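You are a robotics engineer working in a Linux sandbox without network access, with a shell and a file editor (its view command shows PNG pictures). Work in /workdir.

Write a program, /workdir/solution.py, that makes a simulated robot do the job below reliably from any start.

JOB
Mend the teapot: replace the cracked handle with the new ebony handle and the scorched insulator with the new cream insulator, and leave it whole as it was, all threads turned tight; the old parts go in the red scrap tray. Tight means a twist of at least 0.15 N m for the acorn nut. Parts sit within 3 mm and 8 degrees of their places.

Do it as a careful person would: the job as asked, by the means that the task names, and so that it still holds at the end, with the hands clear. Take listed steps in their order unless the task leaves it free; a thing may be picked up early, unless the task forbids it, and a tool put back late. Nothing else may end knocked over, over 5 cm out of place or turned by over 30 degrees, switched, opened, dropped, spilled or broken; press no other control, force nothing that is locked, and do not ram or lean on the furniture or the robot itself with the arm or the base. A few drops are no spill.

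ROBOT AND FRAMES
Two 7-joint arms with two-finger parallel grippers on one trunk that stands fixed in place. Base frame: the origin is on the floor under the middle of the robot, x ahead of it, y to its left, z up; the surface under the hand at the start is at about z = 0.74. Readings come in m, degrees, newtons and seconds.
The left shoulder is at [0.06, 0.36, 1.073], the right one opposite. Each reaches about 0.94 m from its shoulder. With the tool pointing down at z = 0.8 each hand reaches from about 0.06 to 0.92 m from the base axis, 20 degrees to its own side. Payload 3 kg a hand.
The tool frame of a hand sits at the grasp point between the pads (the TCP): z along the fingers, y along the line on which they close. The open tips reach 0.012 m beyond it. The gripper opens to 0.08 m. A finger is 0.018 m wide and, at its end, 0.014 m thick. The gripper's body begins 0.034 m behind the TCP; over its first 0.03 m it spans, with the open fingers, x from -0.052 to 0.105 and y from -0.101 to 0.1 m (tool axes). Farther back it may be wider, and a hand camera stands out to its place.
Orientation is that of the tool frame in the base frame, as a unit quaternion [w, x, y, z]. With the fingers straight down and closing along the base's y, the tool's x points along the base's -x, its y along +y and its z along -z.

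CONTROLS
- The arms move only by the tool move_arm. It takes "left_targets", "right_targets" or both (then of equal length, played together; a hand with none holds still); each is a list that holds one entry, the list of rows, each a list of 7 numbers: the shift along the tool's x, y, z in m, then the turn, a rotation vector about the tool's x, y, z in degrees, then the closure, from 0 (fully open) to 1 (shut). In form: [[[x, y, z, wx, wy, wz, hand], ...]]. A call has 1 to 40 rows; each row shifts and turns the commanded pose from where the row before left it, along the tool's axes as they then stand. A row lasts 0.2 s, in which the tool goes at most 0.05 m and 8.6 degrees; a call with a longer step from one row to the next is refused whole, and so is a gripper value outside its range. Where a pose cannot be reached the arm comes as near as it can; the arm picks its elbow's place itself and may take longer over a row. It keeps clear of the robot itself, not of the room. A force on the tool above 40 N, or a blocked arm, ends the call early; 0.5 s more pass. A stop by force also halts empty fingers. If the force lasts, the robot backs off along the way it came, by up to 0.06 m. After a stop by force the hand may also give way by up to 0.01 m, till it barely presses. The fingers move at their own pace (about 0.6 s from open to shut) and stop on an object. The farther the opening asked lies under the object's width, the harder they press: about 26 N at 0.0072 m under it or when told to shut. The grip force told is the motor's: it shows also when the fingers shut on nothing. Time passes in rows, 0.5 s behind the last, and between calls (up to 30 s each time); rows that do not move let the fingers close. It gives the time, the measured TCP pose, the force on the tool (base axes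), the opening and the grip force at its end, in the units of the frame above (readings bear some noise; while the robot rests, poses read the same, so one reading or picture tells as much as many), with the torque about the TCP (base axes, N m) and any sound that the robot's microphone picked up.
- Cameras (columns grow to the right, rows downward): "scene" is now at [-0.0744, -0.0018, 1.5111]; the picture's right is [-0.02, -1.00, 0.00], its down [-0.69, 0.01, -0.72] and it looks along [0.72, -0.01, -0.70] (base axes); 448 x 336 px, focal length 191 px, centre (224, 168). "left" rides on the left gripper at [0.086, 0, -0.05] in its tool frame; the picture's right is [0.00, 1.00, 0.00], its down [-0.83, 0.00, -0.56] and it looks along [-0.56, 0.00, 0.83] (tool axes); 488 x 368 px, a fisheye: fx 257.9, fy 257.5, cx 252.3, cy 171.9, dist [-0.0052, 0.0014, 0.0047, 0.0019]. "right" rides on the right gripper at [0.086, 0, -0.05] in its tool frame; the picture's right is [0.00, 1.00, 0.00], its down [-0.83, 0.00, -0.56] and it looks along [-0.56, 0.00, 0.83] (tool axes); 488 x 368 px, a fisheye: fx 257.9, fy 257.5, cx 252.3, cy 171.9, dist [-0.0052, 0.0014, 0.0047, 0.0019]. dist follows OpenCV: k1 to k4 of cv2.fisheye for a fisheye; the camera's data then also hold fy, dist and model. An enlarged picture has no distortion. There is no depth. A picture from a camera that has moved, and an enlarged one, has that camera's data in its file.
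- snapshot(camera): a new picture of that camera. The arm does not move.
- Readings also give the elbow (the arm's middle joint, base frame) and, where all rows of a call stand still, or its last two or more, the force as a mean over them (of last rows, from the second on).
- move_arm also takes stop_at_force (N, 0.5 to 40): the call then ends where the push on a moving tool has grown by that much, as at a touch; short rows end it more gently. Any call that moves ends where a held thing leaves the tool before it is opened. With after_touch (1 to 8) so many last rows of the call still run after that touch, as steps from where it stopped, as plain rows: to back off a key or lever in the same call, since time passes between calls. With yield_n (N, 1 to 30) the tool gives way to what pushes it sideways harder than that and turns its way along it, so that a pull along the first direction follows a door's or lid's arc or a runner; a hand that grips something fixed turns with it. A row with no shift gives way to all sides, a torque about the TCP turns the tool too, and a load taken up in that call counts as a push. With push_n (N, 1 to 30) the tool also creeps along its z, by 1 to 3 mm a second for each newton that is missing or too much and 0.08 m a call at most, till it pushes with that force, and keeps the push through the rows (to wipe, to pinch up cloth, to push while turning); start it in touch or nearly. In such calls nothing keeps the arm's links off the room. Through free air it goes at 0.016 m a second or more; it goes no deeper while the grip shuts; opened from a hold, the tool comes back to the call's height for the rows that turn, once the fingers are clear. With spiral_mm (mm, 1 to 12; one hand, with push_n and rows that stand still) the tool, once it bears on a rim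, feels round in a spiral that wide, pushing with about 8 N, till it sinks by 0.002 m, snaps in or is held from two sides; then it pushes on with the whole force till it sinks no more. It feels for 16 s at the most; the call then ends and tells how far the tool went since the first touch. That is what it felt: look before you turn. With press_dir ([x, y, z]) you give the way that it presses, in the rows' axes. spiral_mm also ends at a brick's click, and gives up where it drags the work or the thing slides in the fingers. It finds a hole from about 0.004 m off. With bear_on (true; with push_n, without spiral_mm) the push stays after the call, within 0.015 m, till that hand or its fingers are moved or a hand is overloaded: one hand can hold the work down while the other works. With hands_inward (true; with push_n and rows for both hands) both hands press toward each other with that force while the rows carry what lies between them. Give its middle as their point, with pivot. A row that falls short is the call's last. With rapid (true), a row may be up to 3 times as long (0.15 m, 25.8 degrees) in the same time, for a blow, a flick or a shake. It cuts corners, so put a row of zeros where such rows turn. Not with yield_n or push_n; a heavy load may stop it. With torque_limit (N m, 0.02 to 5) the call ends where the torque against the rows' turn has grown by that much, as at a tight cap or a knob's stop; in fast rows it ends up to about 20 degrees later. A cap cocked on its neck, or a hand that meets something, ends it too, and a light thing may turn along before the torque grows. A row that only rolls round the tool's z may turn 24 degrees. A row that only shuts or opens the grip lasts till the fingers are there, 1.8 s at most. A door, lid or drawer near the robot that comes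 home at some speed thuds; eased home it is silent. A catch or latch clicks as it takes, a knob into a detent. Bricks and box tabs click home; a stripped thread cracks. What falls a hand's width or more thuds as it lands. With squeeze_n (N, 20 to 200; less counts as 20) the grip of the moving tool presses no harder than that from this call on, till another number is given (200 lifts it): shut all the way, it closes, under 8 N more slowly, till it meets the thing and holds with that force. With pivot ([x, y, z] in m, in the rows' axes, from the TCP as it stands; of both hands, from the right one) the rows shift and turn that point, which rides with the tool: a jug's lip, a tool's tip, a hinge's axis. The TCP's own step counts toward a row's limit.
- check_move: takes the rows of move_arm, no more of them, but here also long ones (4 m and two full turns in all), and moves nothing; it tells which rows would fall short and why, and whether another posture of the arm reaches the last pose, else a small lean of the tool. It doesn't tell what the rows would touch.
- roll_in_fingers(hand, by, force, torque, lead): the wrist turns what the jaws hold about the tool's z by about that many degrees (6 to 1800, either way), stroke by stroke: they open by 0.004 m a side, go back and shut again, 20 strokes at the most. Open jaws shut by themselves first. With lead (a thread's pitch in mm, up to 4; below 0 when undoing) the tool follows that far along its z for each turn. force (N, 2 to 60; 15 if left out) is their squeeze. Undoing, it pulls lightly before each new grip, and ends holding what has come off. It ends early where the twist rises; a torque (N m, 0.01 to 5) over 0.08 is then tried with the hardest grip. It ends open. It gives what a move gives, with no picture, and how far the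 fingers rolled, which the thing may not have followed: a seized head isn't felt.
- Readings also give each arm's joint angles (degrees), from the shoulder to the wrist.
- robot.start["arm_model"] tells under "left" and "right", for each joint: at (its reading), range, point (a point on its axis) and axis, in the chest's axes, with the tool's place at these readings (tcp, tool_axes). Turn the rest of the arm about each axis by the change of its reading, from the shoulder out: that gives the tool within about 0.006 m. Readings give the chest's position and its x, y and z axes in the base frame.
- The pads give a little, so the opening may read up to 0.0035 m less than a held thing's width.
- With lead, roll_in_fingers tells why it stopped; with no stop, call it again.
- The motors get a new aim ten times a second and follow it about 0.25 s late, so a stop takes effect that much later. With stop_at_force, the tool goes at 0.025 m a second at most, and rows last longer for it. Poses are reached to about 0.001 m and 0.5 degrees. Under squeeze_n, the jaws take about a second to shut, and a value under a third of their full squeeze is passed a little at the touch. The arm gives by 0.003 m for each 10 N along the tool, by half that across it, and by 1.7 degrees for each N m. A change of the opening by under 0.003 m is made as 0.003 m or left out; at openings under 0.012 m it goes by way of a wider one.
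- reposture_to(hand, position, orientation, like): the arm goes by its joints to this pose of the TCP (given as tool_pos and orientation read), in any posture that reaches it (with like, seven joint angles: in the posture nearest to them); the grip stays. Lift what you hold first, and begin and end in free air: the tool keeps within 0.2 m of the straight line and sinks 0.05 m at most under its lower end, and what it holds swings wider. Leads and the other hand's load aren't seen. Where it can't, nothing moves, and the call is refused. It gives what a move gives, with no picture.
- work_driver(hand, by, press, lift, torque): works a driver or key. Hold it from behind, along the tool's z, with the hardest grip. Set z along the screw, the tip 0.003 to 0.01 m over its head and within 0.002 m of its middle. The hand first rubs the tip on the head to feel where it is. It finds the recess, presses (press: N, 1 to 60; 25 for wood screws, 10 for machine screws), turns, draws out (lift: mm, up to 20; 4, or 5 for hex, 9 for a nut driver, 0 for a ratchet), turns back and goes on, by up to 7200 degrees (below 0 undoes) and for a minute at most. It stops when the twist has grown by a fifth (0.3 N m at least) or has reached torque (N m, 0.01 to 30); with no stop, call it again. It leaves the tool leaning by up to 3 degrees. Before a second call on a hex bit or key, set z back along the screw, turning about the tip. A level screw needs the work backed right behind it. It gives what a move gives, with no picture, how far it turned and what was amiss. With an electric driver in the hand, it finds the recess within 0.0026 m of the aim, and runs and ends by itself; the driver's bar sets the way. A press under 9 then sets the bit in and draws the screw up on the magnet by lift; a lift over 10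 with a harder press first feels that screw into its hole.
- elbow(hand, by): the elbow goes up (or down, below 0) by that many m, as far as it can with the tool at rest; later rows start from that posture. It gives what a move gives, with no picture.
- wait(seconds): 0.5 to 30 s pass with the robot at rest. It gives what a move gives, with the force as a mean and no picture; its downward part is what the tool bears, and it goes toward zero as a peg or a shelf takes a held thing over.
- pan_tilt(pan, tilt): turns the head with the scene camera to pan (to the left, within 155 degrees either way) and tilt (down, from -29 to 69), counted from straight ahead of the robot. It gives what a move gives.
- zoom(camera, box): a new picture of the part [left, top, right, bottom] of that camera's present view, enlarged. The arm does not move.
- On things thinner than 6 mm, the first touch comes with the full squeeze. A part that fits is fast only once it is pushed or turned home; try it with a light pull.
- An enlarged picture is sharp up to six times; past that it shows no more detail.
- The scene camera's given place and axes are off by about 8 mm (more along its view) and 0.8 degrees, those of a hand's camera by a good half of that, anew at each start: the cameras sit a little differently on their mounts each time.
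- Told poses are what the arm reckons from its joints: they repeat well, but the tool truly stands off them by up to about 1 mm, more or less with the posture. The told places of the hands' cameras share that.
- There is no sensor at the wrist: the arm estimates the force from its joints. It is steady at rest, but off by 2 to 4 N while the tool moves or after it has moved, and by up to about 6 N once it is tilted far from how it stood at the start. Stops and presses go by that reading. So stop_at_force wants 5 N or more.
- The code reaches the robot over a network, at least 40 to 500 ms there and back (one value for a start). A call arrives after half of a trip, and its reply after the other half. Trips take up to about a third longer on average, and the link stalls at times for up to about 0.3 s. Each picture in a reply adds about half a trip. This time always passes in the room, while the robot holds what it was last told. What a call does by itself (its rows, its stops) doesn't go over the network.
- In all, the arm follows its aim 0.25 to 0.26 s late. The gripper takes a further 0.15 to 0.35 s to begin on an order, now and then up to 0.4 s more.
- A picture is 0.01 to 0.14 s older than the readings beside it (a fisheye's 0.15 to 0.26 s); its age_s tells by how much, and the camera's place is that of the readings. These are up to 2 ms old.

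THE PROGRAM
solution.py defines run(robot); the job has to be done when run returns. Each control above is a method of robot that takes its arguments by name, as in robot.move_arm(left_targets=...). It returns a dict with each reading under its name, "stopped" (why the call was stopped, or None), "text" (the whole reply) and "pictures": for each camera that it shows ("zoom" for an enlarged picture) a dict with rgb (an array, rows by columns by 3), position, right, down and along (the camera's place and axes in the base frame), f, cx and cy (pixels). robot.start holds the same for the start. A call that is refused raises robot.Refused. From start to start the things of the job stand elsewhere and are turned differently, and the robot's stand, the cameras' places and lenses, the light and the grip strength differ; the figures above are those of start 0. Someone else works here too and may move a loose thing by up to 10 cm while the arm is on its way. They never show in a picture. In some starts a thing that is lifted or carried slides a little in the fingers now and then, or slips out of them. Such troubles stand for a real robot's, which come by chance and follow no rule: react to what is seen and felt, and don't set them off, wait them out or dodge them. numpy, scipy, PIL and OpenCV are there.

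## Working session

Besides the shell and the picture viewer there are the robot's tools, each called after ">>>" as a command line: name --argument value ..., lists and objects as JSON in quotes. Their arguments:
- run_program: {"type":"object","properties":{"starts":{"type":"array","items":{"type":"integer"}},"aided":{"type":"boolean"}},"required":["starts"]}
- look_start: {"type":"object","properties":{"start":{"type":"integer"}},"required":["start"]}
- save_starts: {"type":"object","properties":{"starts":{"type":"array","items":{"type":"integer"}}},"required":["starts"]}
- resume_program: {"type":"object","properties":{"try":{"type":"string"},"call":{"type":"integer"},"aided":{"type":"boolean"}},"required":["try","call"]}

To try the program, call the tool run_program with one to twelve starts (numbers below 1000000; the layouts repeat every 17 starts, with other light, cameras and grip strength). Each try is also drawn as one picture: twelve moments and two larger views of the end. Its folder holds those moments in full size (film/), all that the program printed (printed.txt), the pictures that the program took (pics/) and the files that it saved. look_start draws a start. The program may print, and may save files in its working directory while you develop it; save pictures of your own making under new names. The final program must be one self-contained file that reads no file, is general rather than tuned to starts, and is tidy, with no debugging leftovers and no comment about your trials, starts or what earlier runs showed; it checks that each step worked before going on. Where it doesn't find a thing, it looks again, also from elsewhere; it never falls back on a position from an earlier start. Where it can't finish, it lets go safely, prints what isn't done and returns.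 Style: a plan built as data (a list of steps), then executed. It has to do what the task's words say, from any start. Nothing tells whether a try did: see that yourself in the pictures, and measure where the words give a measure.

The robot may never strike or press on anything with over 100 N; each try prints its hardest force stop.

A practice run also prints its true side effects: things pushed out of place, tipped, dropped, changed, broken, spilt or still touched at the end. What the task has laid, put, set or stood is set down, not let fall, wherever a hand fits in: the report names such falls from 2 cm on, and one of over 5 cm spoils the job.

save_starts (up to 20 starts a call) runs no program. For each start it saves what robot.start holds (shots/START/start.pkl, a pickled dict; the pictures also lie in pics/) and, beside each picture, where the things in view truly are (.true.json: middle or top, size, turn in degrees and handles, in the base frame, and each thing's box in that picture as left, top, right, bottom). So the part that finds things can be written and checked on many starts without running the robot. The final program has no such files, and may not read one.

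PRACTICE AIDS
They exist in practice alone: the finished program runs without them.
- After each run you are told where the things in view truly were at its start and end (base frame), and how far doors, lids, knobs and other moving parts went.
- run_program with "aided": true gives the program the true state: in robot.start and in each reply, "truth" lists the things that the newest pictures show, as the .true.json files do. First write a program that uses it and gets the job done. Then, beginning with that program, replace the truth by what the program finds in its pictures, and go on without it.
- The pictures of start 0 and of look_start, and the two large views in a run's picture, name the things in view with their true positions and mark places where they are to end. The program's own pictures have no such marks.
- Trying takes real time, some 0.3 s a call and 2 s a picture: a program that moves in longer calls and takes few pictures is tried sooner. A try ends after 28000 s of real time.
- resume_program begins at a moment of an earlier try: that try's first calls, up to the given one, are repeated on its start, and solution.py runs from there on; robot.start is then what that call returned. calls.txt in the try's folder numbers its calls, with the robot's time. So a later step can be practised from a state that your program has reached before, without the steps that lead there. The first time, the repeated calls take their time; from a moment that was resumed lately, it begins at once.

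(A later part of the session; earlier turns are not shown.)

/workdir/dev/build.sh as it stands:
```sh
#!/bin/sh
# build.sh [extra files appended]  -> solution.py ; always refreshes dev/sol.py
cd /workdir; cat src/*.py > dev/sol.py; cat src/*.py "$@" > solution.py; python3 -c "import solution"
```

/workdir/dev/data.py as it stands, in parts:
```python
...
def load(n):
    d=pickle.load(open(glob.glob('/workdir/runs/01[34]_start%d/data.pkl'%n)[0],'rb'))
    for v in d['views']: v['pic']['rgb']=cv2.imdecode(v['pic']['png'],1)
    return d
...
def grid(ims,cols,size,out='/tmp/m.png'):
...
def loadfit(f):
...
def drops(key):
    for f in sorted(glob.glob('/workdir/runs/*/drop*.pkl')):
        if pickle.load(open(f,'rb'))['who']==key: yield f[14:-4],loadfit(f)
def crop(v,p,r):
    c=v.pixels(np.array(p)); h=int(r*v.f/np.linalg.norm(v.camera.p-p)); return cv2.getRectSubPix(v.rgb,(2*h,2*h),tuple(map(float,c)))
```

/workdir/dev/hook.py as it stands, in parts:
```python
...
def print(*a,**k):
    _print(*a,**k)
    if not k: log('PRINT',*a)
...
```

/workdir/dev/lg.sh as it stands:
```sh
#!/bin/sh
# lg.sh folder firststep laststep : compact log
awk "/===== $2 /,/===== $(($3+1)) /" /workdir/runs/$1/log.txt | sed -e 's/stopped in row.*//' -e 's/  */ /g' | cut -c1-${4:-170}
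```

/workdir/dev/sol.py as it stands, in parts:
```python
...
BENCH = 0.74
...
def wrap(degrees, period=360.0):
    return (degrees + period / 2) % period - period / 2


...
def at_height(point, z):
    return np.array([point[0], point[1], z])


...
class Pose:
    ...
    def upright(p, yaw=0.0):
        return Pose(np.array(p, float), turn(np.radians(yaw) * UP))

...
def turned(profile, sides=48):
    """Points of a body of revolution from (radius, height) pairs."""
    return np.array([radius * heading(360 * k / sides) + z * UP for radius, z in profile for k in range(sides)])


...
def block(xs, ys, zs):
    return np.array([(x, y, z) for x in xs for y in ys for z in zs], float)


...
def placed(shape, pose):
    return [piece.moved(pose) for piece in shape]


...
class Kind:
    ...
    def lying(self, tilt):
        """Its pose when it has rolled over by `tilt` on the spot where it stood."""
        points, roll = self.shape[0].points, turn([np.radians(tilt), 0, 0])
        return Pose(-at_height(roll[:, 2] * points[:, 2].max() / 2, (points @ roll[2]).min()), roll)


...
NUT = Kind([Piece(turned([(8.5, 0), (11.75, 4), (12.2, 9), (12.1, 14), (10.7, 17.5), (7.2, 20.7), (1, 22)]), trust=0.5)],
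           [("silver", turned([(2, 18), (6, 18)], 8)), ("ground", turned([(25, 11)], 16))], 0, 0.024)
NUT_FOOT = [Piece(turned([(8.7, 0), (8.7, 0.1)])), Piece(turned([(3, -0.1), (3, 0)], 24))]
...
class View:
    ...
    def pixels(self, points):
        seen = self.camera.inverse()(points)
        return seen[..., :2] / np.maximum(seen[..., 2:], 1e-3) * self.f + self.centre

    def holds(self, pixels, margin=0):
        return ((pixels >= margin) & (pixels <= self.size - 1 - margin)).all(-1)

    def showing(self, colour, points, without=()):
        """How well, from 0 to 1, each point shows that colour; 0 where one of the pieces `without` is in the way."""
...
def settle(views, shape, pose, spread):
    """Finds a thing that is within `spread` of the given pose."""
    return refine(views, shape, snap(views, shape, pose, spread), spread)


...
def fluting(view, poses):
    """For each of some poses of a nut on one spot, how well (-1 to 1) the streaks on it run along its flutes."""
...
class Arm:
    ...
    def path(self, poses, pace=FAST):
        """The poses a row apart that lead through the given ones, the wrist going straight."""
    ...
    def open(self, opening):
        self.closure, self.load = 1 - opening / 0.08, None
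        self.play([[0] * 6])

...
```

```bash
cd /workdir; cat dev/ev.sh; for s in 18 19 27; do echo == $s; dev/ev.sh 024_start$s 20 40 | cut -c1-180 | head -70; done
```

```text
#!/bin/sh
# ev.sh folder a b [width]: events only (no moves)
/workdir/dev/lg.sh $1 $2 $3 ${4:-120} | grep -vE "^ *[0-9]+ +[0-9]+ +[LRT] "
== 18
121 224 ===== 20 left nut
124 228 SPOT left nut [23] [599.8 152. 740. ] yaw 0.0
136 246 INSPECT True left nut [24, 25, 26, 27] [600.6 149.7 740. ] yaw 0.0 tilt 0
136 246 BEST_GRIP left awk 3 [-21. 0.] sq True
139 256 FIT take [28] [599.9 149.8 740. ] yaw -21.3 q0.44
152 285 SPOT left nut [29] [725.7 178.3 740. ] yaw 0.0
164 303 INSPECT True left nut [30, 31, 32, 33] [727. 178. 740.] yaw 0.0 tilt 0
164 303 BEST_GRIP left awk 3 [-15. 0.] sq True
165 303 PRINT DROP acorn 727,178,751 -139/0 -> True acorn 727,178,751 -139/0 25s
165 303 ===== 21 left nut
168 310 SPOT left nut [34] [725.9 178.3 740. ] yaw 0.0
168 310 BEST_GRIP left awk 3 [-15. 0.] sq True
171 318 FIT take [35] [726.3 178.6 740. ] yaw -15.3 q0.44
176 329 PRINT setup the left nut has left the fingers
176 329 TROUBLE
183 337 SPOT left nut [36] [781. 2.8 740. ] yaw 0.0
195 354 INSPECT True left nut [37, 38, 39, 40] [781.4 4.8 740. ] yaw 95.0 tilt 48
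195 354 BEST_GRIP None
195 354 BEST_GRIP None
195 354 WORK_PLACE [612. -52. 740.] yaw 90.0
201 373 FIT sight_pot [41, 42] [661. -56.2 740.2] yaw 90.9 q0.87
211 389 SPOT teapot [43] [613.7 -53. 740. ] yaw 89.7
215 400 SPOT left nut [44] [781.8 4.6 740. ] yaw 0.0
227 418 INSPECT True left nut [45, 46, 47, 48] [781.4 4.7 740. ] yaw 95.0 tilt 48
227 418 BEST_GRIP left awk 45 [-175. -22.] sq False
230 426 PRINT ready: the left arm was stopped: 
230 426 TROUBLE
236 436 SPOT left nut [49] [781.8 4.4 740. ] yaw 0.0
248 453 INSPECT True left nut [50, 51, 52, 53] [781.2 4.8 740. ] yaw 95.0 tilt 48
248 453 BEST_GRIP left awk 44 [-175. -22.] sq False
251 462 PRINT ready: the left arm was stopped: 
251 462 TROUBLE
257 471 SPOT left nut [54] [781.5 4.7 740. ] yaw 0.0
269 489 INSPECT True left nut [55, 56, 57, 58] [781.4 4.8 740. ] yaw 90.0 tilt 48
269 489 BEST_GRIP left awk 45 [-180. -22.] sq False
273 498 PRINT ready: the fingers met something on their way to the left nut
274 498 PRINT DROP acorn 779,5,752 -84/90 -> False acorn 779,5,752 -84/90 168s
274 498 ===== 22 new insulator
277 505 SPOT new insulator [59] [518.1 111.4 740. ] yaw 0.0
277 505 BEST_GRIP left awk 3 [-28. 0.] sq True
280 511 FIT take [60] [517.6 111.6 740. ] yaw -28.5 q0.72
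286 526 PRINT setup the left arm falls short
286 526 TROUBLE
298 547 SPOT new insulator [61] [681.2 190. 740. ] yaw 0.0
310 565 INSPECT True new insulator [62, 63, 64, 65] [681. 189.9 740. ] yaw 0.0 tilt 0
310 565 BEST_GRIP left awk 3 [-15. 0.] sq True
311 565 PRINT DROP cream 681,190,745 -56/0 -> True cream 681,190,745 -56/0 25s
311 565 ===== 23 ebony handle
314 573 SPOT ebony handle [66] [616. 272.3 740. ] yaw 33.8
314 573 BEST_GRIP left awk 4 [34. 0.] sq True
317 580 FIT take [67] [615.1 273.2 740. ] yaw 33.8 q0.94
331 604 SPOT ebony handle [68] [561.5 160.5 740. ] yaw 158.3
343 622 INSPECT True ebony handle [69, 70, 71, 72] [561.2 161.3 740. ] yaw 158.2 tilt 0
343 622 BEST_GRIP left awk 3 [-22. 0.] sq True
344 622 PRINT DROP ebony 561,161,748 -21/180 -> True ebony 561,161,748 -21/180 21s
344 622 ===== 24 new insulator
347 630 SPOT new insulator [73] [681.3 190. 740. ] yaw 0.0
347 630 BEST_GRIP left awk 3 [-15. 0.] sq True
350 635 FIT take [74] [680.9 190. 740. ] yaw -15.3 q0.77
356 650 PRINT setup the left arm falls short
356 650 TROUBLE
368 670 SPOT new insulator [75] [601.7 250.5 740. ] yaw 0.0
380 688 INSPECT True new insulator [76, 77, 78, 79] [601. 250.4 740. ] yaw 0.0 tilt 0
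380 688 BEST_GRIP left awk 3 [-11. 0.] sq True
381 688 PRINT DROP cream 601,250,745 126/0 -> True cream 601,250,745 126/0 25s
381 688 ===== 25 ebony handle
384 696 SPOT ebony handle [80] [561.7 161. 740. ] yaw 158.2
384 696 BEST_GRIP left awk 3 [-22. 0.] sq True
387 701 FIT take [81] [561.5 161.4 740. ] yaw -21.7 q0.97
394 715 PRINT setup the left arm was stopped: 
== 19
129 266 ===== 20 left nut
132 270 SPOT left nut [29] [598.8 309.3 740. ] yaw 0.0
132 270 BEST_GRIP left awk 3 [-5. 0.] sq True
135 277 FIT take [30] [600. 310.1 740. ] yaw -5.4 q0.39
148 308 SPOT left nut [31] [662.5 205. 740. ] yaw 0.0
160 328 INSPECT True left nut [32, 33, 34, 35] [658.7 206. 740. ] yaw -70.0 tilt 48
160 328 BEST_GRIP left awk 62 [ 20. -22.] sq False
174 362 SPOT left nut [36] False
183 373 SPOT left nut [41] [585.1 303.8 740. ] yaw 0.0
195 394 INSPECT True left nut [42, 43, 44, 45] [586.4 304.8 740. ] yaw -72.5 tilt 139
195 394 BEST_GRIP left awk 110 [18. 26.] sq False
209 428 SPOT left nut [46] [584.5 304.8 740. ] yaw 0.0
221 448 INSPECT True left nut [47, 48, 49, 50] [586.3 305.5 740. ] yaw -73.9 tilt 139
221 448 BEST_GRIP left awk 110 [16. 26.] sq False
230 474 PRINT ready: the left nut has left the fingers
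230 474 TROUBLE
237 484 SPOT left nut [51] [627.5 319.5 740. ] yaw 0.0
249 505 INSPECT False left nut [52, 53, 54, 55] [627.5 319.5 740. ] yaw 0.0 tilt 0
249 505 SPOT left nut [51] False
258 518 SPOT left nut [60] False
261 523 SPOT left nut [61] [680.3 629.5 740. ] yaw 0.0
273 543 INSPECT True left nut [62, 63, 64, 65] [675. 626.7 740. ] yaw -90.0 tilt 48
273 543 BEST_GRIP left awk -13 [-0. 0.] sq False
281 564 PRINT ready: the left arm falls short
281 564 TROUBLE
294 583 SPOT left nut [66] [632. 324.2 740. ] yaw 0.0
306 604 INSPECT False left nut [67, 68, 69, 70] [632. 324.2 740. ] yaw 0.0 tilt 0
306 604 SPOT left nut [66] [603.2 233. 740. ] yaw 0.0
318 629 INSPECT True left nut [71, 72, 73, 74] [598.4 233.9 740. ] yaw 60.0 tilt 48
318 629 BEST_GRIP left awk 62 [-30. 13.] sq False
332 660 SPOT left nut [75] [598.5 305.6 740. ] yaw 0.0
344 680 INSPECT True left nut [76, 77, 78, 79] [597.4 304.2 740. ] yaw 0.0 tilt 0
344 680 BEST_GRIP left awk 3 [-6. 0.] sq True
345 680 PRINT DROP acorn 659,207,752 110/90 -> True acorn 636,322,751 95/0 380s
345 680 ===== 21 left nut
348 689 SPOT left nut [80] [634.2 324.4 740. ] yaw 0.0
348 689 BEST_GRIP left awk 3 [-4. 0.] sq True
351 695 FIT take [81] [636.2 322.2 740. ] yaw -3.5 q0.40
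357 711 PRINT setup the left arm falls short
357 711 TROUBLE
367 726 PRINT ready: the left arm falls short
367 726 TROUBLE
372 730 PRINT ready: the left arm falls short
372 730 TROUBLE
377 734 PRINT ready: the left arm falls short
378 734 PRINT DROP acorn 593,311,751 -71/0 -> False acorn 593,311,751 -71/0 10s
378 734 ===== 22 new insulator
382 740 SPOT new insulator [82] [789.5 -58.9 740. ] yaw 0.0
382 740 BEST_GRIP left awk 54 [-210. -22.] sq False
385 748 PRINT pick: the left arm falls short
385 748 TROUBLE
392 756 SPOT new insulator [83] [789.2 -59.2 740. ] yaw 0.0
392 756 BEST_GRIP left awk 54 [-210. -22.] sq False
395 763 PRINT pick: the left arm falls short
395 763 TROUBLE
402 771 SPOT new insulator [84] [790.1 -58.9 740. ] yaw 0.0
402 771 BEST_GRIP left awk 54 [-210. -22.] sq False
405 779 PRINT pick: the left arm falls short
405 779 ===== 23 ebony handle
407 781 PRINT pick: the left arm falls short
407 781 TROUBLE
412 785 PRINT pick: the left arm falls short
412 785 TROUBLE
417 789 PRINT pick: the left arm falls short
417 789 ===== 24 new insulator
421 797 SPOT new insulator [85] [789.2 -58.9 740. ] yaw 0.0
421 797 BEST_GRIP left awk 54 [-210. -22.] sq False
424 804 PRINT pick: the left arm falls short
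424 804 TROUBLE
431 814 SPOT new insulator [86] [789.5 -58.9 740. ] yaw 0.0
== 27
105 207 ===== 20 left nut
108 211 SPOT left nut [20] [498.9 331. 740. ] yaw 0.0
108 211 BEST_GRIP left awk 2 [-4. 0.] sq True
111 218 FIT take [21] [500.8 329.7 740. ] yaw -3.8 q0.42
124 250 SPOT left nut [22] [599.4 391.5 740. ] yaw 0.0
136 270 INSPECT True left nut [23, 24, 25, 26] [600. 393.2 740. ] yaw 0.0 tilt 0
136 270 BEST_GRIP left awk 3 [4. 0.] sq True
137 270 PRINT DROP acorn 602,393,751 -113/0 -> True acorn 602,393,751 -113/0 27s
137 270 ===== 21 left nut
140 278 SPOT left nut [27] [599.8 391.1 740. ] yaw 0.0
140 278 BEST_GRIP left awk 3 [3. 0.] sq True
143 284 FIT take [28] [601.3 393.1 740. ] yaw 3.3 q0.49
149 303 PRINT setup the left arm falls short
149 303 TROUBLE
```

```bash
cd /workdir && awk '$1>=156 && $1<=236' runs/024_start19/log.txt | grep -vE "travel/go|arrive/go" | cut -c1-190
```

```text
160   328 INSPECT True left nut [32, 33, 34, 35] [658.7 206.  740. ] yaw -70.0 tilt 48
160   328    T cream 790,-59,745 -45/0; ebony 726,339,748 100/0; acorn 659,207,752 110/90; acorn 623,0,906 -91/0; crack 623,44,887 -90/0; scorc 624,88,873 -91/0
160   328 BEST_GRIP left awk 62 [ 20. -22.] sq False
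163   342   L grasp/go [659.1 205.9 775.4] y20 o44.1 F [ 2.4  0.1 -1.5] Tz -0.01
164   343   L grasp/go [658.5 206.8 755.6] y20 o44.1 F [ 2.  -0.6 -0.5] Tz 0.11
165   345   L grasp/shut [658.5 206.8 755.8] y20 o24.2 F [ 1.8 -0.3 -0.6] Tz 0.14
166   346   L take/go [658.7 205.3 775.8] y20 o24.2 F [ 3.   0.8 -1.8] Tz 0.08
167   349   L carry/go [601.8 310.6 794.6] y19 o24.2 F [ 1.9  0.6 -1.9] Tz -0.12
169   354   L lower/go [601.8 310.6 757.9] y20 o24.2 F [ 1.2  1.  -0.2] Tz 0.21 STOP stopped in row 8 (left hand): the force on the tool changed by as much as was asked; the commanded pose n
170   356   L set_down/open [601.8 310.6 757.9] y20 o35.9 F [ 1.2  1.1 -0.3] Tz 0.22
171   357   L set_down/go [601.6 310.4 797.8] y20 o35.9 F [ 2.8  1.  -2. ] Tz -0.15
174   362 SPOT left nut [36] False
175   366   L park/go [ 409.5  579.2 1118.8] y0 o35.9 F [ 1.6 -0.8 -1.3] Tz 0.05
183   373 SPOT left nut [41] [585.1 303.8 740. ] yaw 0.0
195   394 INSPECT True left nut [42, 43, 44, 45] [586.4 304.8 740. ] yaw -72.5 tilt 139
195   394    T cream 790,-59,745 -45/0; ebony 726,339,748 100/0; acorn 586,305,751 110/139; acorn 623,0,906 -91/0; crack 623,44,887 -90/0; scorc 624,88,873 -91/0
195   394 BEST_GRIP left awk 110 [18. 26.] sq False
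198   407   L grasp/go [586.7 305.1 774.6] y18 o44.1 F [ 1.6 -1.1 -1. ] Tz 0.3
199   409   L grasp/go [586.  305.3 757.3] y18 o44.1 F [ 1.1 -1.8 -0.6] Tz 0.42
200   410   L grasp/shut [585.9 305.3 756.9] y17 o24.2 F [ 1.1 -1.9 -0.6] Tz 0.38
201   411   L take/go [586.2 304.8 777.1] y18 o24.2 F [ 2.1 -1.1 -0.5] Tz 0.31
202   415   L carry/go [604.4 311.5 795. ] y18 o24.2 F [ 0.9  1.7 -1.2] Tz 0.1
204   420   L lower/go [605.8 311.8 756.5] y18 o24.2 F [ 2.1  2.  -1.6] Tz 0.12 STOP stopped in row 9 (left hand): the force on the tool changed by as much as was asked; the commanded pose n
205   421   L set_down/open [605.8 311.7 756.5] y18 o36.3 F [ 2.1  1.9 -1.8] Tz 0.12
206   423   L set_down/go [605.4 311.9 796.4] y18 o36.3 F [ 1.8  1.5 -0.7] Tz 0.02
209   428 SPOT left nut [46] [584.5 304.8 740. ] yaw 0.0
221   448 INSPECT True left nut [47, 48, 49, 50] [586.3 305.5 740. ] yaw -73.9 tilt 139
221   448    T cream 790,-59,745 -45/0; ebony 726,339,748 100/0; acorn 586,306,751 109/139; acorn 623,0,906 -91/0; crack 623,44,887 -90/0; scorc 624,88,873 -91/0
221   448 BEST_GRIP left awk 110 [16. 26.] sq False
224   462   L grasp/go [586.7 305.8 774.8] y16 o44.1 F [ 0.6 -1.   1. ] Tz 0.36
225   463   L grasp/go [586.4 305.6 756.8] y16 o44.1 F [ 1.4 -2.2  0.3] Tz 0.32
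226   465   L grasp/shut [586.4 305.7 757. ] y16 o24.2 F [ 1.4 -2.1  0.3] Tz 0.32
227   466   L take/go [586.2 305.3 776.7] y16 o24.2 F [ 2.  -1.5  0.3] Tz 0.13
228   470   L carry/go [605.4 310.9 795.1] y16 o24.2 F [ 2.6  0.6 -2. ] Tz -0.04
230   474   L lower/go [606.5 312.1 759.5] y16 o0.0 F [ 2.   1.  -1.5] Tz -0.07 STOP stopped in row 6 (left hand): the held thing left the tool; the commanded pose is now the measured one
230   474 PRINT ready: the left nut has left the fingers
230   474 TROUBLE
231   474    T cream 790,-59,745 -45/0; ebony 726,339,748 100/0; acorn 629,318,751 105/0; acorn 623,0,906 -91/0; crack 623,44,887 -90/0
232   474    T cream 790,-59,745 -45/0; cream 623,0,873 -90/0; ebony 726,339,748 100/0; acorn 629,318,751 105/0; acorn 623,0,906 -91/0; crack 623,44,887 -90/0; scorc 624,88,873 -91/0
233   476   L back_off/open [606.5 312.1 759.5] y16 o40.2 F [ 2.   1.  -1.5] Tz -0.06
234   480   L back_off/go [606.6 312.  948. ] y16 o40.2 F [ 1.3  1.1 -2.5] Tz -0.16
```

```bash
cd /workdir && grep -n "INSPECT" -A1 runs/02[234]_start*/log.txt | grep -v "^--" | cut -c1-260 | grep -A1 "nut \[" | grep -v "^--"
```

```text
runs/023_start7/log.txt:479:425   816 INSPECT True left nut [84, 85, 86, 87] [540.8 349.8 740. ] yaw 0.0 tilt 0
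runs/023_start7/log.txt-480-425   816    T cream 607,149,873 105/0; cream 620,63,873 -81/0; ebony 614,106,887 -81/0; acorn 542,350,751 51/0; acorn 440,50,751 -18/0; crack 616,-141,752 -93/0; scorc 573,-166,749 -93/0
runs/023_start7/log.txt:604:540  1051 INSPECT True right nut [97, 98, 99, 100] [518.3  55.  740. ] yaw 0.0 tilt 0
runs/023_start7/log.txt-605-540  1051    T cream 611,149,873 103/0; cream 620,62,873 -82/0; ebony 614,106,887 -83/0; acorn 610,149,906 -172/0; acorn 518,55,751 -11/0; crack 616,-141,752 -93/0; scorc 573,-166,749 -93/0
runs/023_start7/log.txt:644:577  1124 INSPECT True right nut [106, 107, 108, 109] [ 437.4 -170.6  740. ] yaw 0.0 tilt 0
runs/023_start7/log.txt-645-577  1124    T cream 620,62,873 -82/0; ebony 614,106,887 -83/0; acorn 610,149,906 -172/0; acorn 437,-171,751 -28/0; crack 616,-141,752 -93/0; scorc 573,-166,749 -93/0
runs/024_start18/log.txt:146:136   246 INSPECT True left nut [24, 25, 26, 27] [600.6 149.7 740. ] yaw 0.0 tilt 0
runs/024_start18/log.txt-147-136   246    T cream 517,112,745 123/0; cream 662,-100,873 -89/0; ebony 615,273,748 34/0; acorn 600,150,751 51/0; acorn 662,-100,906 -89/0; crack 661,-56,887 -89/0; scorc 660,-12,873 -89/0
runs/024_start18/log.txt:172:164   303 INSPECT True left nut [30, 31, 32, 33] [727. 178. 740.] yaw 0.0 tilt 0
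runs/024_start18/log.txt-173-164   303    T cream 517,112,745 123/0; cream 662,-100,873 -89/0; ebony 615,273,748 34/0; acorn 727,178,751 -139/0; acorn 662,-100,906 -89/0; crack 661,-56,887 -89/0; scorc 660,-12,873 -89/0
runs/024_start18/log.txt:206:195   354 INSPECT True left nut [37, 38, 39, 40] [781.4   4.8 740. ] yaw 95.0 tilt 48
runs/024_start18/log.txt-207-195   354    T cream 517,112,745 123/0; cream 662,-100,873 -89/0; ebony 615,273,748 34/0; acorn 779,5,752 -84/90; acorn 662,-100,906 -89/0; crack 661,-56,887 -89/0; scorc 660,-12,873 -89/0
runs/024_start18/log.txt:239:227   418 INSPECT True left nut [45, 46, 47, 48] [781.4   4.7 740. ] yaw 95.0 tilt 48
runs/024_start18/log.txt-240-227   418    T cream 517,112,745 123/0; cream 613,-97,873 -90/0; ebony 615,273,748 34/0; acorn 779,5,752 -84/90; acorn 613,-97,906 -90/0; crack 613,-53,887 -90/0; scorc 614,-9,873 -90/0
runs/024_start18/log.txt:261:248   453 INSPECT True left nut [50, 51, 52, 53] [781.2   4.8 740. ] yaw 95.0 tilt 48
runs/024_start18/log.txt-262-248   453    T cream 517,112,745 123/0; cream 614,-98,873 -91/0; ebony 615,273,748 34/0; acorn 779,5,752 -84/90; acorn 614,-98,906 -91/0; crack 615,-54,887 -92/0; scorc 616,-10,873 -92/0
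runs/024_start18/log.txt:283:269   489 INSPECT True left nut [55, 56, 57, 58] [781.4   4.8 740. ] yaw 90.0 tilt 48
runs/024_start18/log.txt-284-269   489    T cream 517,112,745 123/0; cream 614,-99,873 -92/0; ebony 615,273,748 34/0; acorn 779,5,752 -84/90; acorn 614,-99,906 -92/0; crack 616,-55,887 -93/0; scorc 618,-11,873 -93/0
runs/024_start19/log.txt:165:160   328 INSPECT True left nut [32, 33, 34, 35] [658.7 206.  740. ] yaw -70.0 tilt 48
runs/024_start19/log.txt-166-160   328    T cream 790,-59,745 -45/0; ebony 726,339,748 100/0; acorn 659,207,752 110/90; acorn 623,0,906 -91/0; crack 623,44,887 -90/0; scorc 624,88,873 -91/0
runs/024_start19/log.txt:194:195   394 INSPECT True left nut [42, 43, 44, 45] [586.4 304.8 740. ] yaw -72.5 tilt 139
runs/024_start19/log.txt-195-195   394    T cream 790,-59,745 -45/0; ebony 726,339,748 100/0; acorn 586,305,751 110/139; acorn 623,0,906 -91/0; crack 623,44,887 -90/0; scorc 624,88,873 -91/0
runs/024_start19/log.txt:219:221   448 INSPECT True left nut [47, 48, 49, 50] [586.3 305.5 740. ] yaw -73.9 tilt 139
runs/024_start19/log.txt-220-221   448    T cream 790,-59,745 -45/0; ebony 726,339,748 100/0; acorn 586,306,751 109/139; acorn 623,0,906 -91/0; crack 623,44,887 -90/0; scorc 624,88,873 -91/0
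runs/024_start19/log.txt:248:249   505 INSPECT False left nut [52, 53, 54, 55] [627.5 319.5 740. ] yaw 0.0 tilt 0
runs/024_start19/log.txt-249-249   505    T cream 790,-59,745 -45/0; cream 623,0,873 -90/0; ebony 726,339,748 100/0; acorn 629,318,751 105/0; acorn 623,0,906 -91/0; crack 623,44,887 -90/0; scorc 624,88,873 -91/0
runs/024_start19/log.txt:266:273   543 INSPECT True left nut [62, 63, 64, 65] [675.  626.7 740. ] yaw -90.0 tilt 48
runs/024_start19/log.txt-267-273   543    T cream 790,-59,745 -45/0; cream 623,0,873 -90/0; ebony 726,339,748 100/0; acorn 629,318,751 105/0; acorn 623,0,906 -91/0; crack 623,44,887 -90/0; scorc 624,88,873 -91/0
runs/024_start19/log.txt:300:306   604 INSPECT False left nut [67, 68, 69, 70] [632.  324.2 740. ] yaw 0.0 tilt 0
runs/024_start19/log.txt-301-306   604    T cream 790,-59,745 -45/0; cream 623,0,873 -90/0; ebony 726,339,748 100/0; acorn 634,323,751 94/0; acorn 623,0,906 -91/0; crack 623,44,887 -90/0; scorc 624,88,873 -91/0
runs/024_start19/log.txt:311:318   629 INSPECT True left nut [71, 72, 73, 74] [598.4 233.9 740. ] yaw 60.0 tilt 48
runs/024_start19/log.txt-312-318   629    T cream 790,-59,745 -45/0; cream 623,0,873 -90/0; ebony 726,339,748 100/0; acorn 634,323,751 94/0; acorn 623,0,906 -91/0; crack 623,44,887 -90/0; scorc 624,88,873 -91/0
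runs/024_start19/log.txt:336:344   680 INSPECT True left nut [76, 77, 78, 79] [597.4 304.2 740. ] yaw 0.0 tilt 0
runs/024_start19/log.txt-337-344   680    T cream 790,-59,745 -45/0; cream 623,0,873 -90/0; ebony 726,339,748 100/0; acorn 636,322,751 95/0; acorn 623,0,906 -91/0; crack 623,44,887 -90/0; scorc 624,88,873 -91/0
runs/024_start27/log.txt:146:136   270 INSPECT True left nut [23, 24, 25, 26] [600.  393.2 740. ] yaw 0.0 tilt 0
runs/024_start27/log.txt-147-136   270    T cream 419,256,745 172/0; ebony 687,388,748 91/0; acorn 602,393,751 -113/0; acorn 595,82,906 -77/0; crack 586,125,887 -77/0
```

```bash
cd /workdir
dev/build.sh; cat > /tmp/v.py <<'E'
import sys; sys.path.insert(0,'/workdir/dev')
from data import *; from sol import *
ims=[]
for f,p in (('024_start19/insp055',(.632,.321)),('024_start19/insp070',(.635,.322)),('024_start19/insp065',(.675,.6267)),('024_start19/insp079',(.5974,.3042)),('024_start19/insp035',(.659,.207))):
    d=loadfit('runs/'+f+'.pkl')
    print(f,[[ (np.array(t['centre'])*1e3).round(1) for t in v.truth if 'acorn' in t['name'] and t['centre'][2]<.8] for v in d['views']])
    ims+=[crop(v,np.array([*p,.75]),.03) for v in d['views']]
grid(ims,4,170)
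E
python3 /tmp/v.py; awk '$1>=227 && $1<=232 || $1>=269 && $1<=274' runs/024_start18/log.txt | cut -c1-330; grep leaflet runs/024_start18/log.txt
```

```text
024_start19/insp055 [[array([629., 318., 751.])], [array([629., 318., 751.])], [array([629., 318., 751.])], [array([629., 318., 751.])]]
024_start19/insp070 [[array([634., 323., 751.])], [array([634., 323., 751.])], [array([634., 323., 751.])], [array([634., 323., 751.])]]
024_start19/insp065 [[array([629., 318., 751.])], [array([629., 318., 751.])], [array([629., 318., 751.])], [array([629., 318., 751.])]]
024_start19/insp079 [[array([636., 322., 751.])], [array([636., 322., 751.])], [array([636., 322., 751.])], [array([636., 322., 751.])]]
024_start19/insp035 [[array([659., 207., 752.])], [array([659., 207., 752.])], [array([659., 207., 752.])], [array([659., 207., 752.])]]
227   418 INSPECT True left nut [45, 46, 47, 48] [781.4   4.7 740. ] yaw 95.0 tilt 48
227   418    T cream 517,112,745 123/0; cream 613,-97,873 -90/0; ebony 615,273,748 34/0; acorn 779,5,752 -84/90; acorn 613,-97,906 -90/0; crack 613,-53,887 -90/0; scorc 614,-9,873 -90/0
227   418 BEST_GRIP left awk 45 [-175.  -22.] sq False
228   421   L travel/go [782.    5.3 990.5] y-174 o44.1 F [-0.3 -0.7  0.4] Tz -0.12
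229   425   L arrive/go [780.2   5.1 801.2] y-175 o44.1 F [-0.2  0.4  1.5] Tz -0.04
230   426   L grasp/go [786.2   2.7 790.6] y-175 o44.1 F [0.2 0.3 1.3] Tz -0.06 STOP stopped in row 3 (left hand): the arm was blocked (forearm on something outside); the commanded pose is now the measured one
230   426 PRINT ready: the left arm was stopped: stopped in row 3 (left hand): the arm was blocked (forearm on something outside); the commanded pose is now the measured one
230   426 TROUBLE
231   426    T cream 517,112,745 123/0; cream 614,-98,873 -91/0; ebony 615,273,748 34/0; acorn 779,5,752 -84/90; acorn 614,-98,906 -91/0; crack 615,-54,887 -92/0; scorc 616,-10,873 -92/0
232   426    T cream 517,112,745 123/0; cream 614,-98,873 -91/0; ebony 615,273,748 34/0; acorn 779,5,752 -84/90; acorn 614,-98,906 -91/0; crack 615,-54,887 -92/0; scorc 616,-10,873 -92/0
269   489 INSPECT True left nut [55, 56, 57, 58] [781.4   4.8 740. ] yaw 90.0 tilt 48
269   489    T cream 517,112,745 123/0; cream 614,-99,873 -92/0; ebony 615,273,748 34/0; acorn 779,5,752 -84/90; acorn 614,-99,906 -92/0; crack 616,-55,887 -93/0; scorc 618,-11,873 -93/0
269   489 BEST_GRIP left awk 45 [-180.  -22.] sq False
270   492   L travel/go [780.9   4.  989.7] y180 o44.1 F [-0.1  0.4  0.9] Tz 0.11
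271   496   L arrive/go [782.6   4.4 801.5] y-180 o44.1 F [1.1 0.6 2.3] Tz 0.0
272   497   L grasp/go [784.1   5.3 782.5] y-180 o44.1 F [1.  0.9 3.8] Tz 0.07
273   498   L grasp/go [786.    6.7 780.2] y-180 o44.1 F [ 0.1 -1.   3.1] Tz 0.11 STOP stopped in row 3 (left hand): the arm was blocked (forearm on something outside); the commanded pose is now the measured one
273   498 PRINT ready: the fingers met something on their way to the left nut
274   498 PRINT DROP acorn 779,5,752 -84/90 -> False acorn 779,5,752 -84/90 168s
274   498 ===== 22 new insulator
 26    46 SPOT leaflet [2, 3, 4] [848.6 124.9 740. ] yaw 3.0
```

View /tmp/m.png

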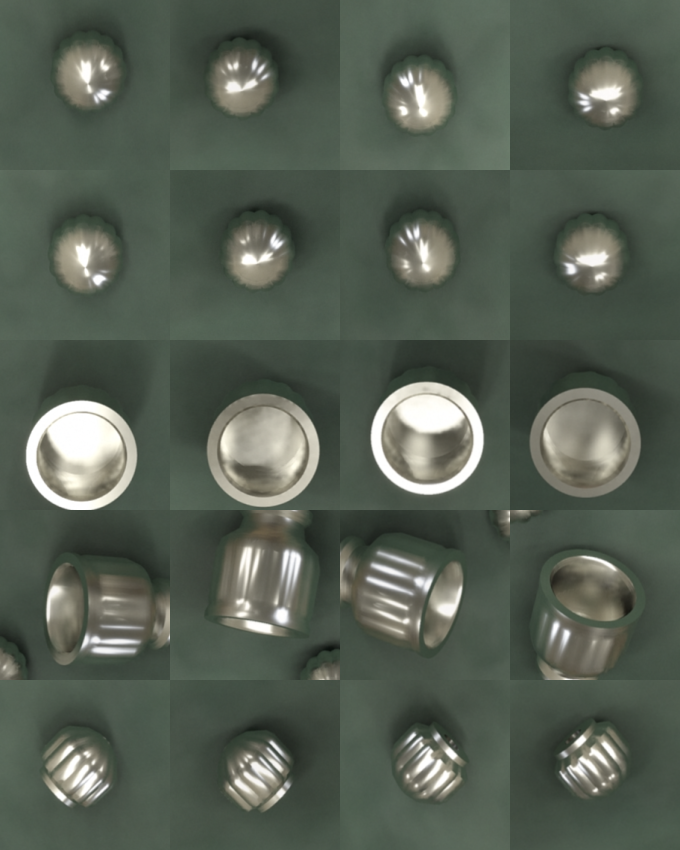

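```bash
cd /workdir && cat > dev/t_nut.py <<'E'
import sys; sys.path.insert(0,'/workdir/dev')
from data import *; from sol import *
def cases():
    for f,d in drops('acorn'): yield f,d['views'][1:],np.array(d['t']['centre']),d['t']['tilt'],d['t']['yaw']
    false={'024_start19/insp065':(.675,.6267),'024_start19/insp074':(.5984,.2339),'024_start19/insp079':(.5974,.3042)}
    for f in sorted(glob.glob('/workdir/runs/*/insp*.pkl')):
        if 'nut' not in pickle.load(open(f,'rb'))['who']: continue
        d=loadfit(f); k=f[14:-4]; V=d['views']
        if k in false: yield k,V,np.array([*false[k],.751]),-1,0; continue
        T=[t for v in V for t in v.truth if 'acorn' in t['name'] and t['centre'][2]<.8 and v.holds(v.pixels(np.array(t['centre'])),30)]
        if T: yield k,V,np.array(T[0]['centre']),T[0]['tilt'],T[0]['yaw']
        else: print('no truth',k)
def blob(views,guess,z=.013):
    shifts=block(np.arange(-10,10.1,.5),np.arange(-10,10.1,.5),[0])[:,None]/1000+at_height(guess,BENCH+z)
    core,halo=(turned(pr,24)/1000 for pr in ([(5,0),(8,0),(9.5,0)],[(14,0),(16,0)]))
    a=np.mean([v.showing('silver',shifts+core).mean(1) for v in views],0); b=np.mean([v.showing('ground',shifts+halo).mean(1) for v in views],0)
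    s=a*b; w=(s>.93*s.max())*1.
    return (shifts[:,0]*w[:,None]).sum(0)/w.sum(),s.max(),a[s.argmax()],b[s.argmax()]
if __name__=='__main__':
  for k,V,c,tilt,yaw in cases():
    p,s,a,b=blob(V,c+[.004,-.003,0]); g=Pose.upright(at_height(p,BENCH)); poses=[Pose.upright(g.p,y) for y in range(0,360,5)]
    o=''
    for t in (48,70,90):
        st=np.mean([fluting(v,[e@NUT.lying(t) for e in poses]) for v in V],0); o+=' | %d: %.2f %4d'%(t,st.max(),wrap(poses[st.argmax()].yaw-yaw-180))
    foot=placed(NUT_FOOT,NUT.lying(139)); P,q=max((settle(V,foot,e,[.003,.003,.002,0,0,.26]) for e in poses[::6]),key=lambda f:f[1])
    print('%-22s tilt %3d err %-12s s %.2f (%.2f %.2f)'%(k,tilt,((p-c)[:2]*1e3).round(1),s,a,b),o,'| foot %.2f %4d'%(q,wrap(P.yaw-yaw-180)))
E
python3 dev/t_nut.py
```

```text
020_start10/drop01     tilt   0 err [-0.3 -0.4]  s 0.97 (0.97 1.00)  | 48: 0.12 -106 | 70: 0.09 -111 | 90: 0.08 -116 | foot 0.32   13
020_start10/drop02     tilt 139 err [0.4 1.7]    s 0.87 (0.87 1.00)  | 48: 0.05    6 | 70: 0.08   11 | 90: 0.09   16 | foot 0.81   29
020_start10/drop03     tilt 139 err [ 0.7 -2.3]  s 0.87 (0.87 1.00)  | 48: 0.05   73 | 70: 0.07 -177 | 90: 0.08    3 | foot 0.68  179
020_start10/drop04     tilt   0 err [-0.1  0.1]  s 0.98 (0.98 1.00)  | 48: 0.17   69 | 70: 0.14   59 | 90: 0.11 -131 | foot 0.32  -90
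020_start10/drop05     tilt 139 err [-0.2 -0.3]  s 0.86 (0.86 1.00)  | 48: 0.05   94 | 70: 0.05 -131 | 90: 0.03   59 | foot 0.58 -150
020_start10/drop06     tilt  48 err [0.6 1. ]    s 0.88 (0.88 1.00)  | 48: 0.61  -66 | 70: 0.59  -61 | 90: 0.51  119 | foot 0.37 -148
020_start10/drop07     tilt 139 err [-1.5 -2.2]  s 0.90 (0.90 1.00)  | 48: 0.06  -57 | 70: 0.07   -7 | 90: 0.09  168 | foot 0.70  152
020_start7/drop01      tilt   0 err [-0.1 -1.3]  s 0.99 (0.99 1.00)  | 48: 0.12 -133 | 70: 0.12 -143 | 90: 0.13 -143 | foot 0.29  108
020_start7/drop02      tilt 139 err [0.4 0.6]    s 0.85 (0.85 1.00)  | 48: 0.10  -21 | 70: 0.08  -16 | 90: 0.05  174 | foot 0.68 -115
020_start8/drop01      tilt   0 err [-0.7  0.6]  s 0.99 (0.99 1.00)  | 48: 0.17   40 | 70: 0.14   35 | 90: 0.11   30 | foot 0.28  -33
020_start8/drop02      tilt   0 err [-0.9  0.4]  s 0.99 (0.99 1.00)  | 48: 0.15   38 | 70: 0.11   33 | 90: 0.08   23 | foot 0.29  -48
023_start7/insp087     tilt   0 err [-1.2  0.1]  s 0.98 (0.98 1.00)  | 48: 0.16  139 | 70: 0.17  139 | 90: 0.14  134 | foot 0.33   79
023_start7/insp100     tilt   0 err [-0.  -0.7]  s 0.99 (0.99 1.00)  | 48: 0.14 -159 | 70: 0.13 -164 | 90: 0.13 -164 | foot 0.33   43
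023_start7/insp109     tilt   0 err [ 0.2 -0.5]  s 1.00 (1.00 1.00)  | 48: 0.16 -147 | 70: 0.17 -152 | 90: 0.18   33 | foot 0.31  146
024_start18/insp027    tilt   0 err [ 0.  -0.2]  s 1.00 (1.00 1.00)  | 48: 0.23  139 | 70: 0.20  139 | 90: 0.17  134 | foot 0.30  -17
024_start18/insp033    tilt   0 err [0.7 0. ]    s 1.00 (1.00 1.00)  | 48: 0.19  -31 | 70: 0.18  -36 | 90: 0.17  -36 | foot 0.31 -113
024_start18/insp040    tilt  90 err [ 2.9 -0.2]  s 0.98 (0.98 1.00)  | 48: 0.35   -6 | 70: 0.38   -1 | 90: 0.39  179 | foot 0.42   71
024_start18/insp048    tilt  90 err [ 2.8 -0.3]  s 0.98 (0.98 1.00)  | 48: 0.36   -1 | 70: 0.37    4 | 90: 0.38 -176 | foot 0.44   78
024_start18/insp053    tilt  90 err [ 2.6 -0.2]  s 0.98 (0.98 1.00)  | 48: 0.35   -1 | 70: 0.37   -1 | 90: 0.38  179 | foot 0.43  -82
024_start18/insp058    tilt  90 err [ 2.7 -0.2]  s 0.99 (0.99 1.00)  | 48: 0.34   -6 | 70: 0.37   -1 | 90: 0.38  179 | foot 0.45   78
024_start19/insp035    tilt  90 err [ 2.4 -0.2]  s 0.91 (0.91 1.00)  | 48: 0.34 -180 | 70: 0.41 -175 | 90: 0.43 -180 | foot 0.46   58
024_start19/insp045    tilt 139 err [2.2 0.2]    s 0.95 (0.95 1.00)  | 48: 0.06  110 | 70: 0.05  125 | 90: 0.05  130 | foot 0.56   -2
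024_start19/insp050    tilt 139 err [ 1.9 -0.1]  s 0.94 (0.94 1.00)  | 48: 0.07  111 | 70: 0.06  126 | 90: 0.04  -49 | foot 0.64   -2
024_start19/insp055    tilt   0 err [ 0.4 -0.5]  s 0.99 (0.99 1.00)  | 48: 0.18   90 | 70: 0.15   85 | 90: 0.14  -95 | foot 0.34  -61
024_start19/insp065    tilt  -1 err [ 4.4 -3.1]  s 0.40 (0.74 0.54)  | 48: 0.42  -90 | 70: 0.44  -70 | 90: 0.42  115 | foot 0.18  147
024_start19/insp070    tilt   0 err [ 0.7 -0.1]  s 1.00 (1.00 1.00)  | 48: 0.19  101 | 70: 0.16   96 | 90: 0.14  -89 | foot 0.33   29
024_start19/insp074    tilt  -1 err [ 4.  -2.8]  s 0.51 (0.88 0.58)  | 48: 0.27 -155 | 70: 0.18 -145 | 90: 0.13   55 | foot 0.32  159
024_start19/insp079    tilt  -1 err [2.9 0.4]    s 0.60 (0.94 0.64)  | 48: 0.32  155 | 70: 0.38  155 | 90: 0.35  -25 | foot 0.28 -124
024_start27/insp026    tilt   0 err [0.1 0.2]    s 0.99 (0.99 1.00)  | 48: 0.18  -57 | 70: 0.17  -57 | 90: 0.15  -57 | foot 0.32 -139
```

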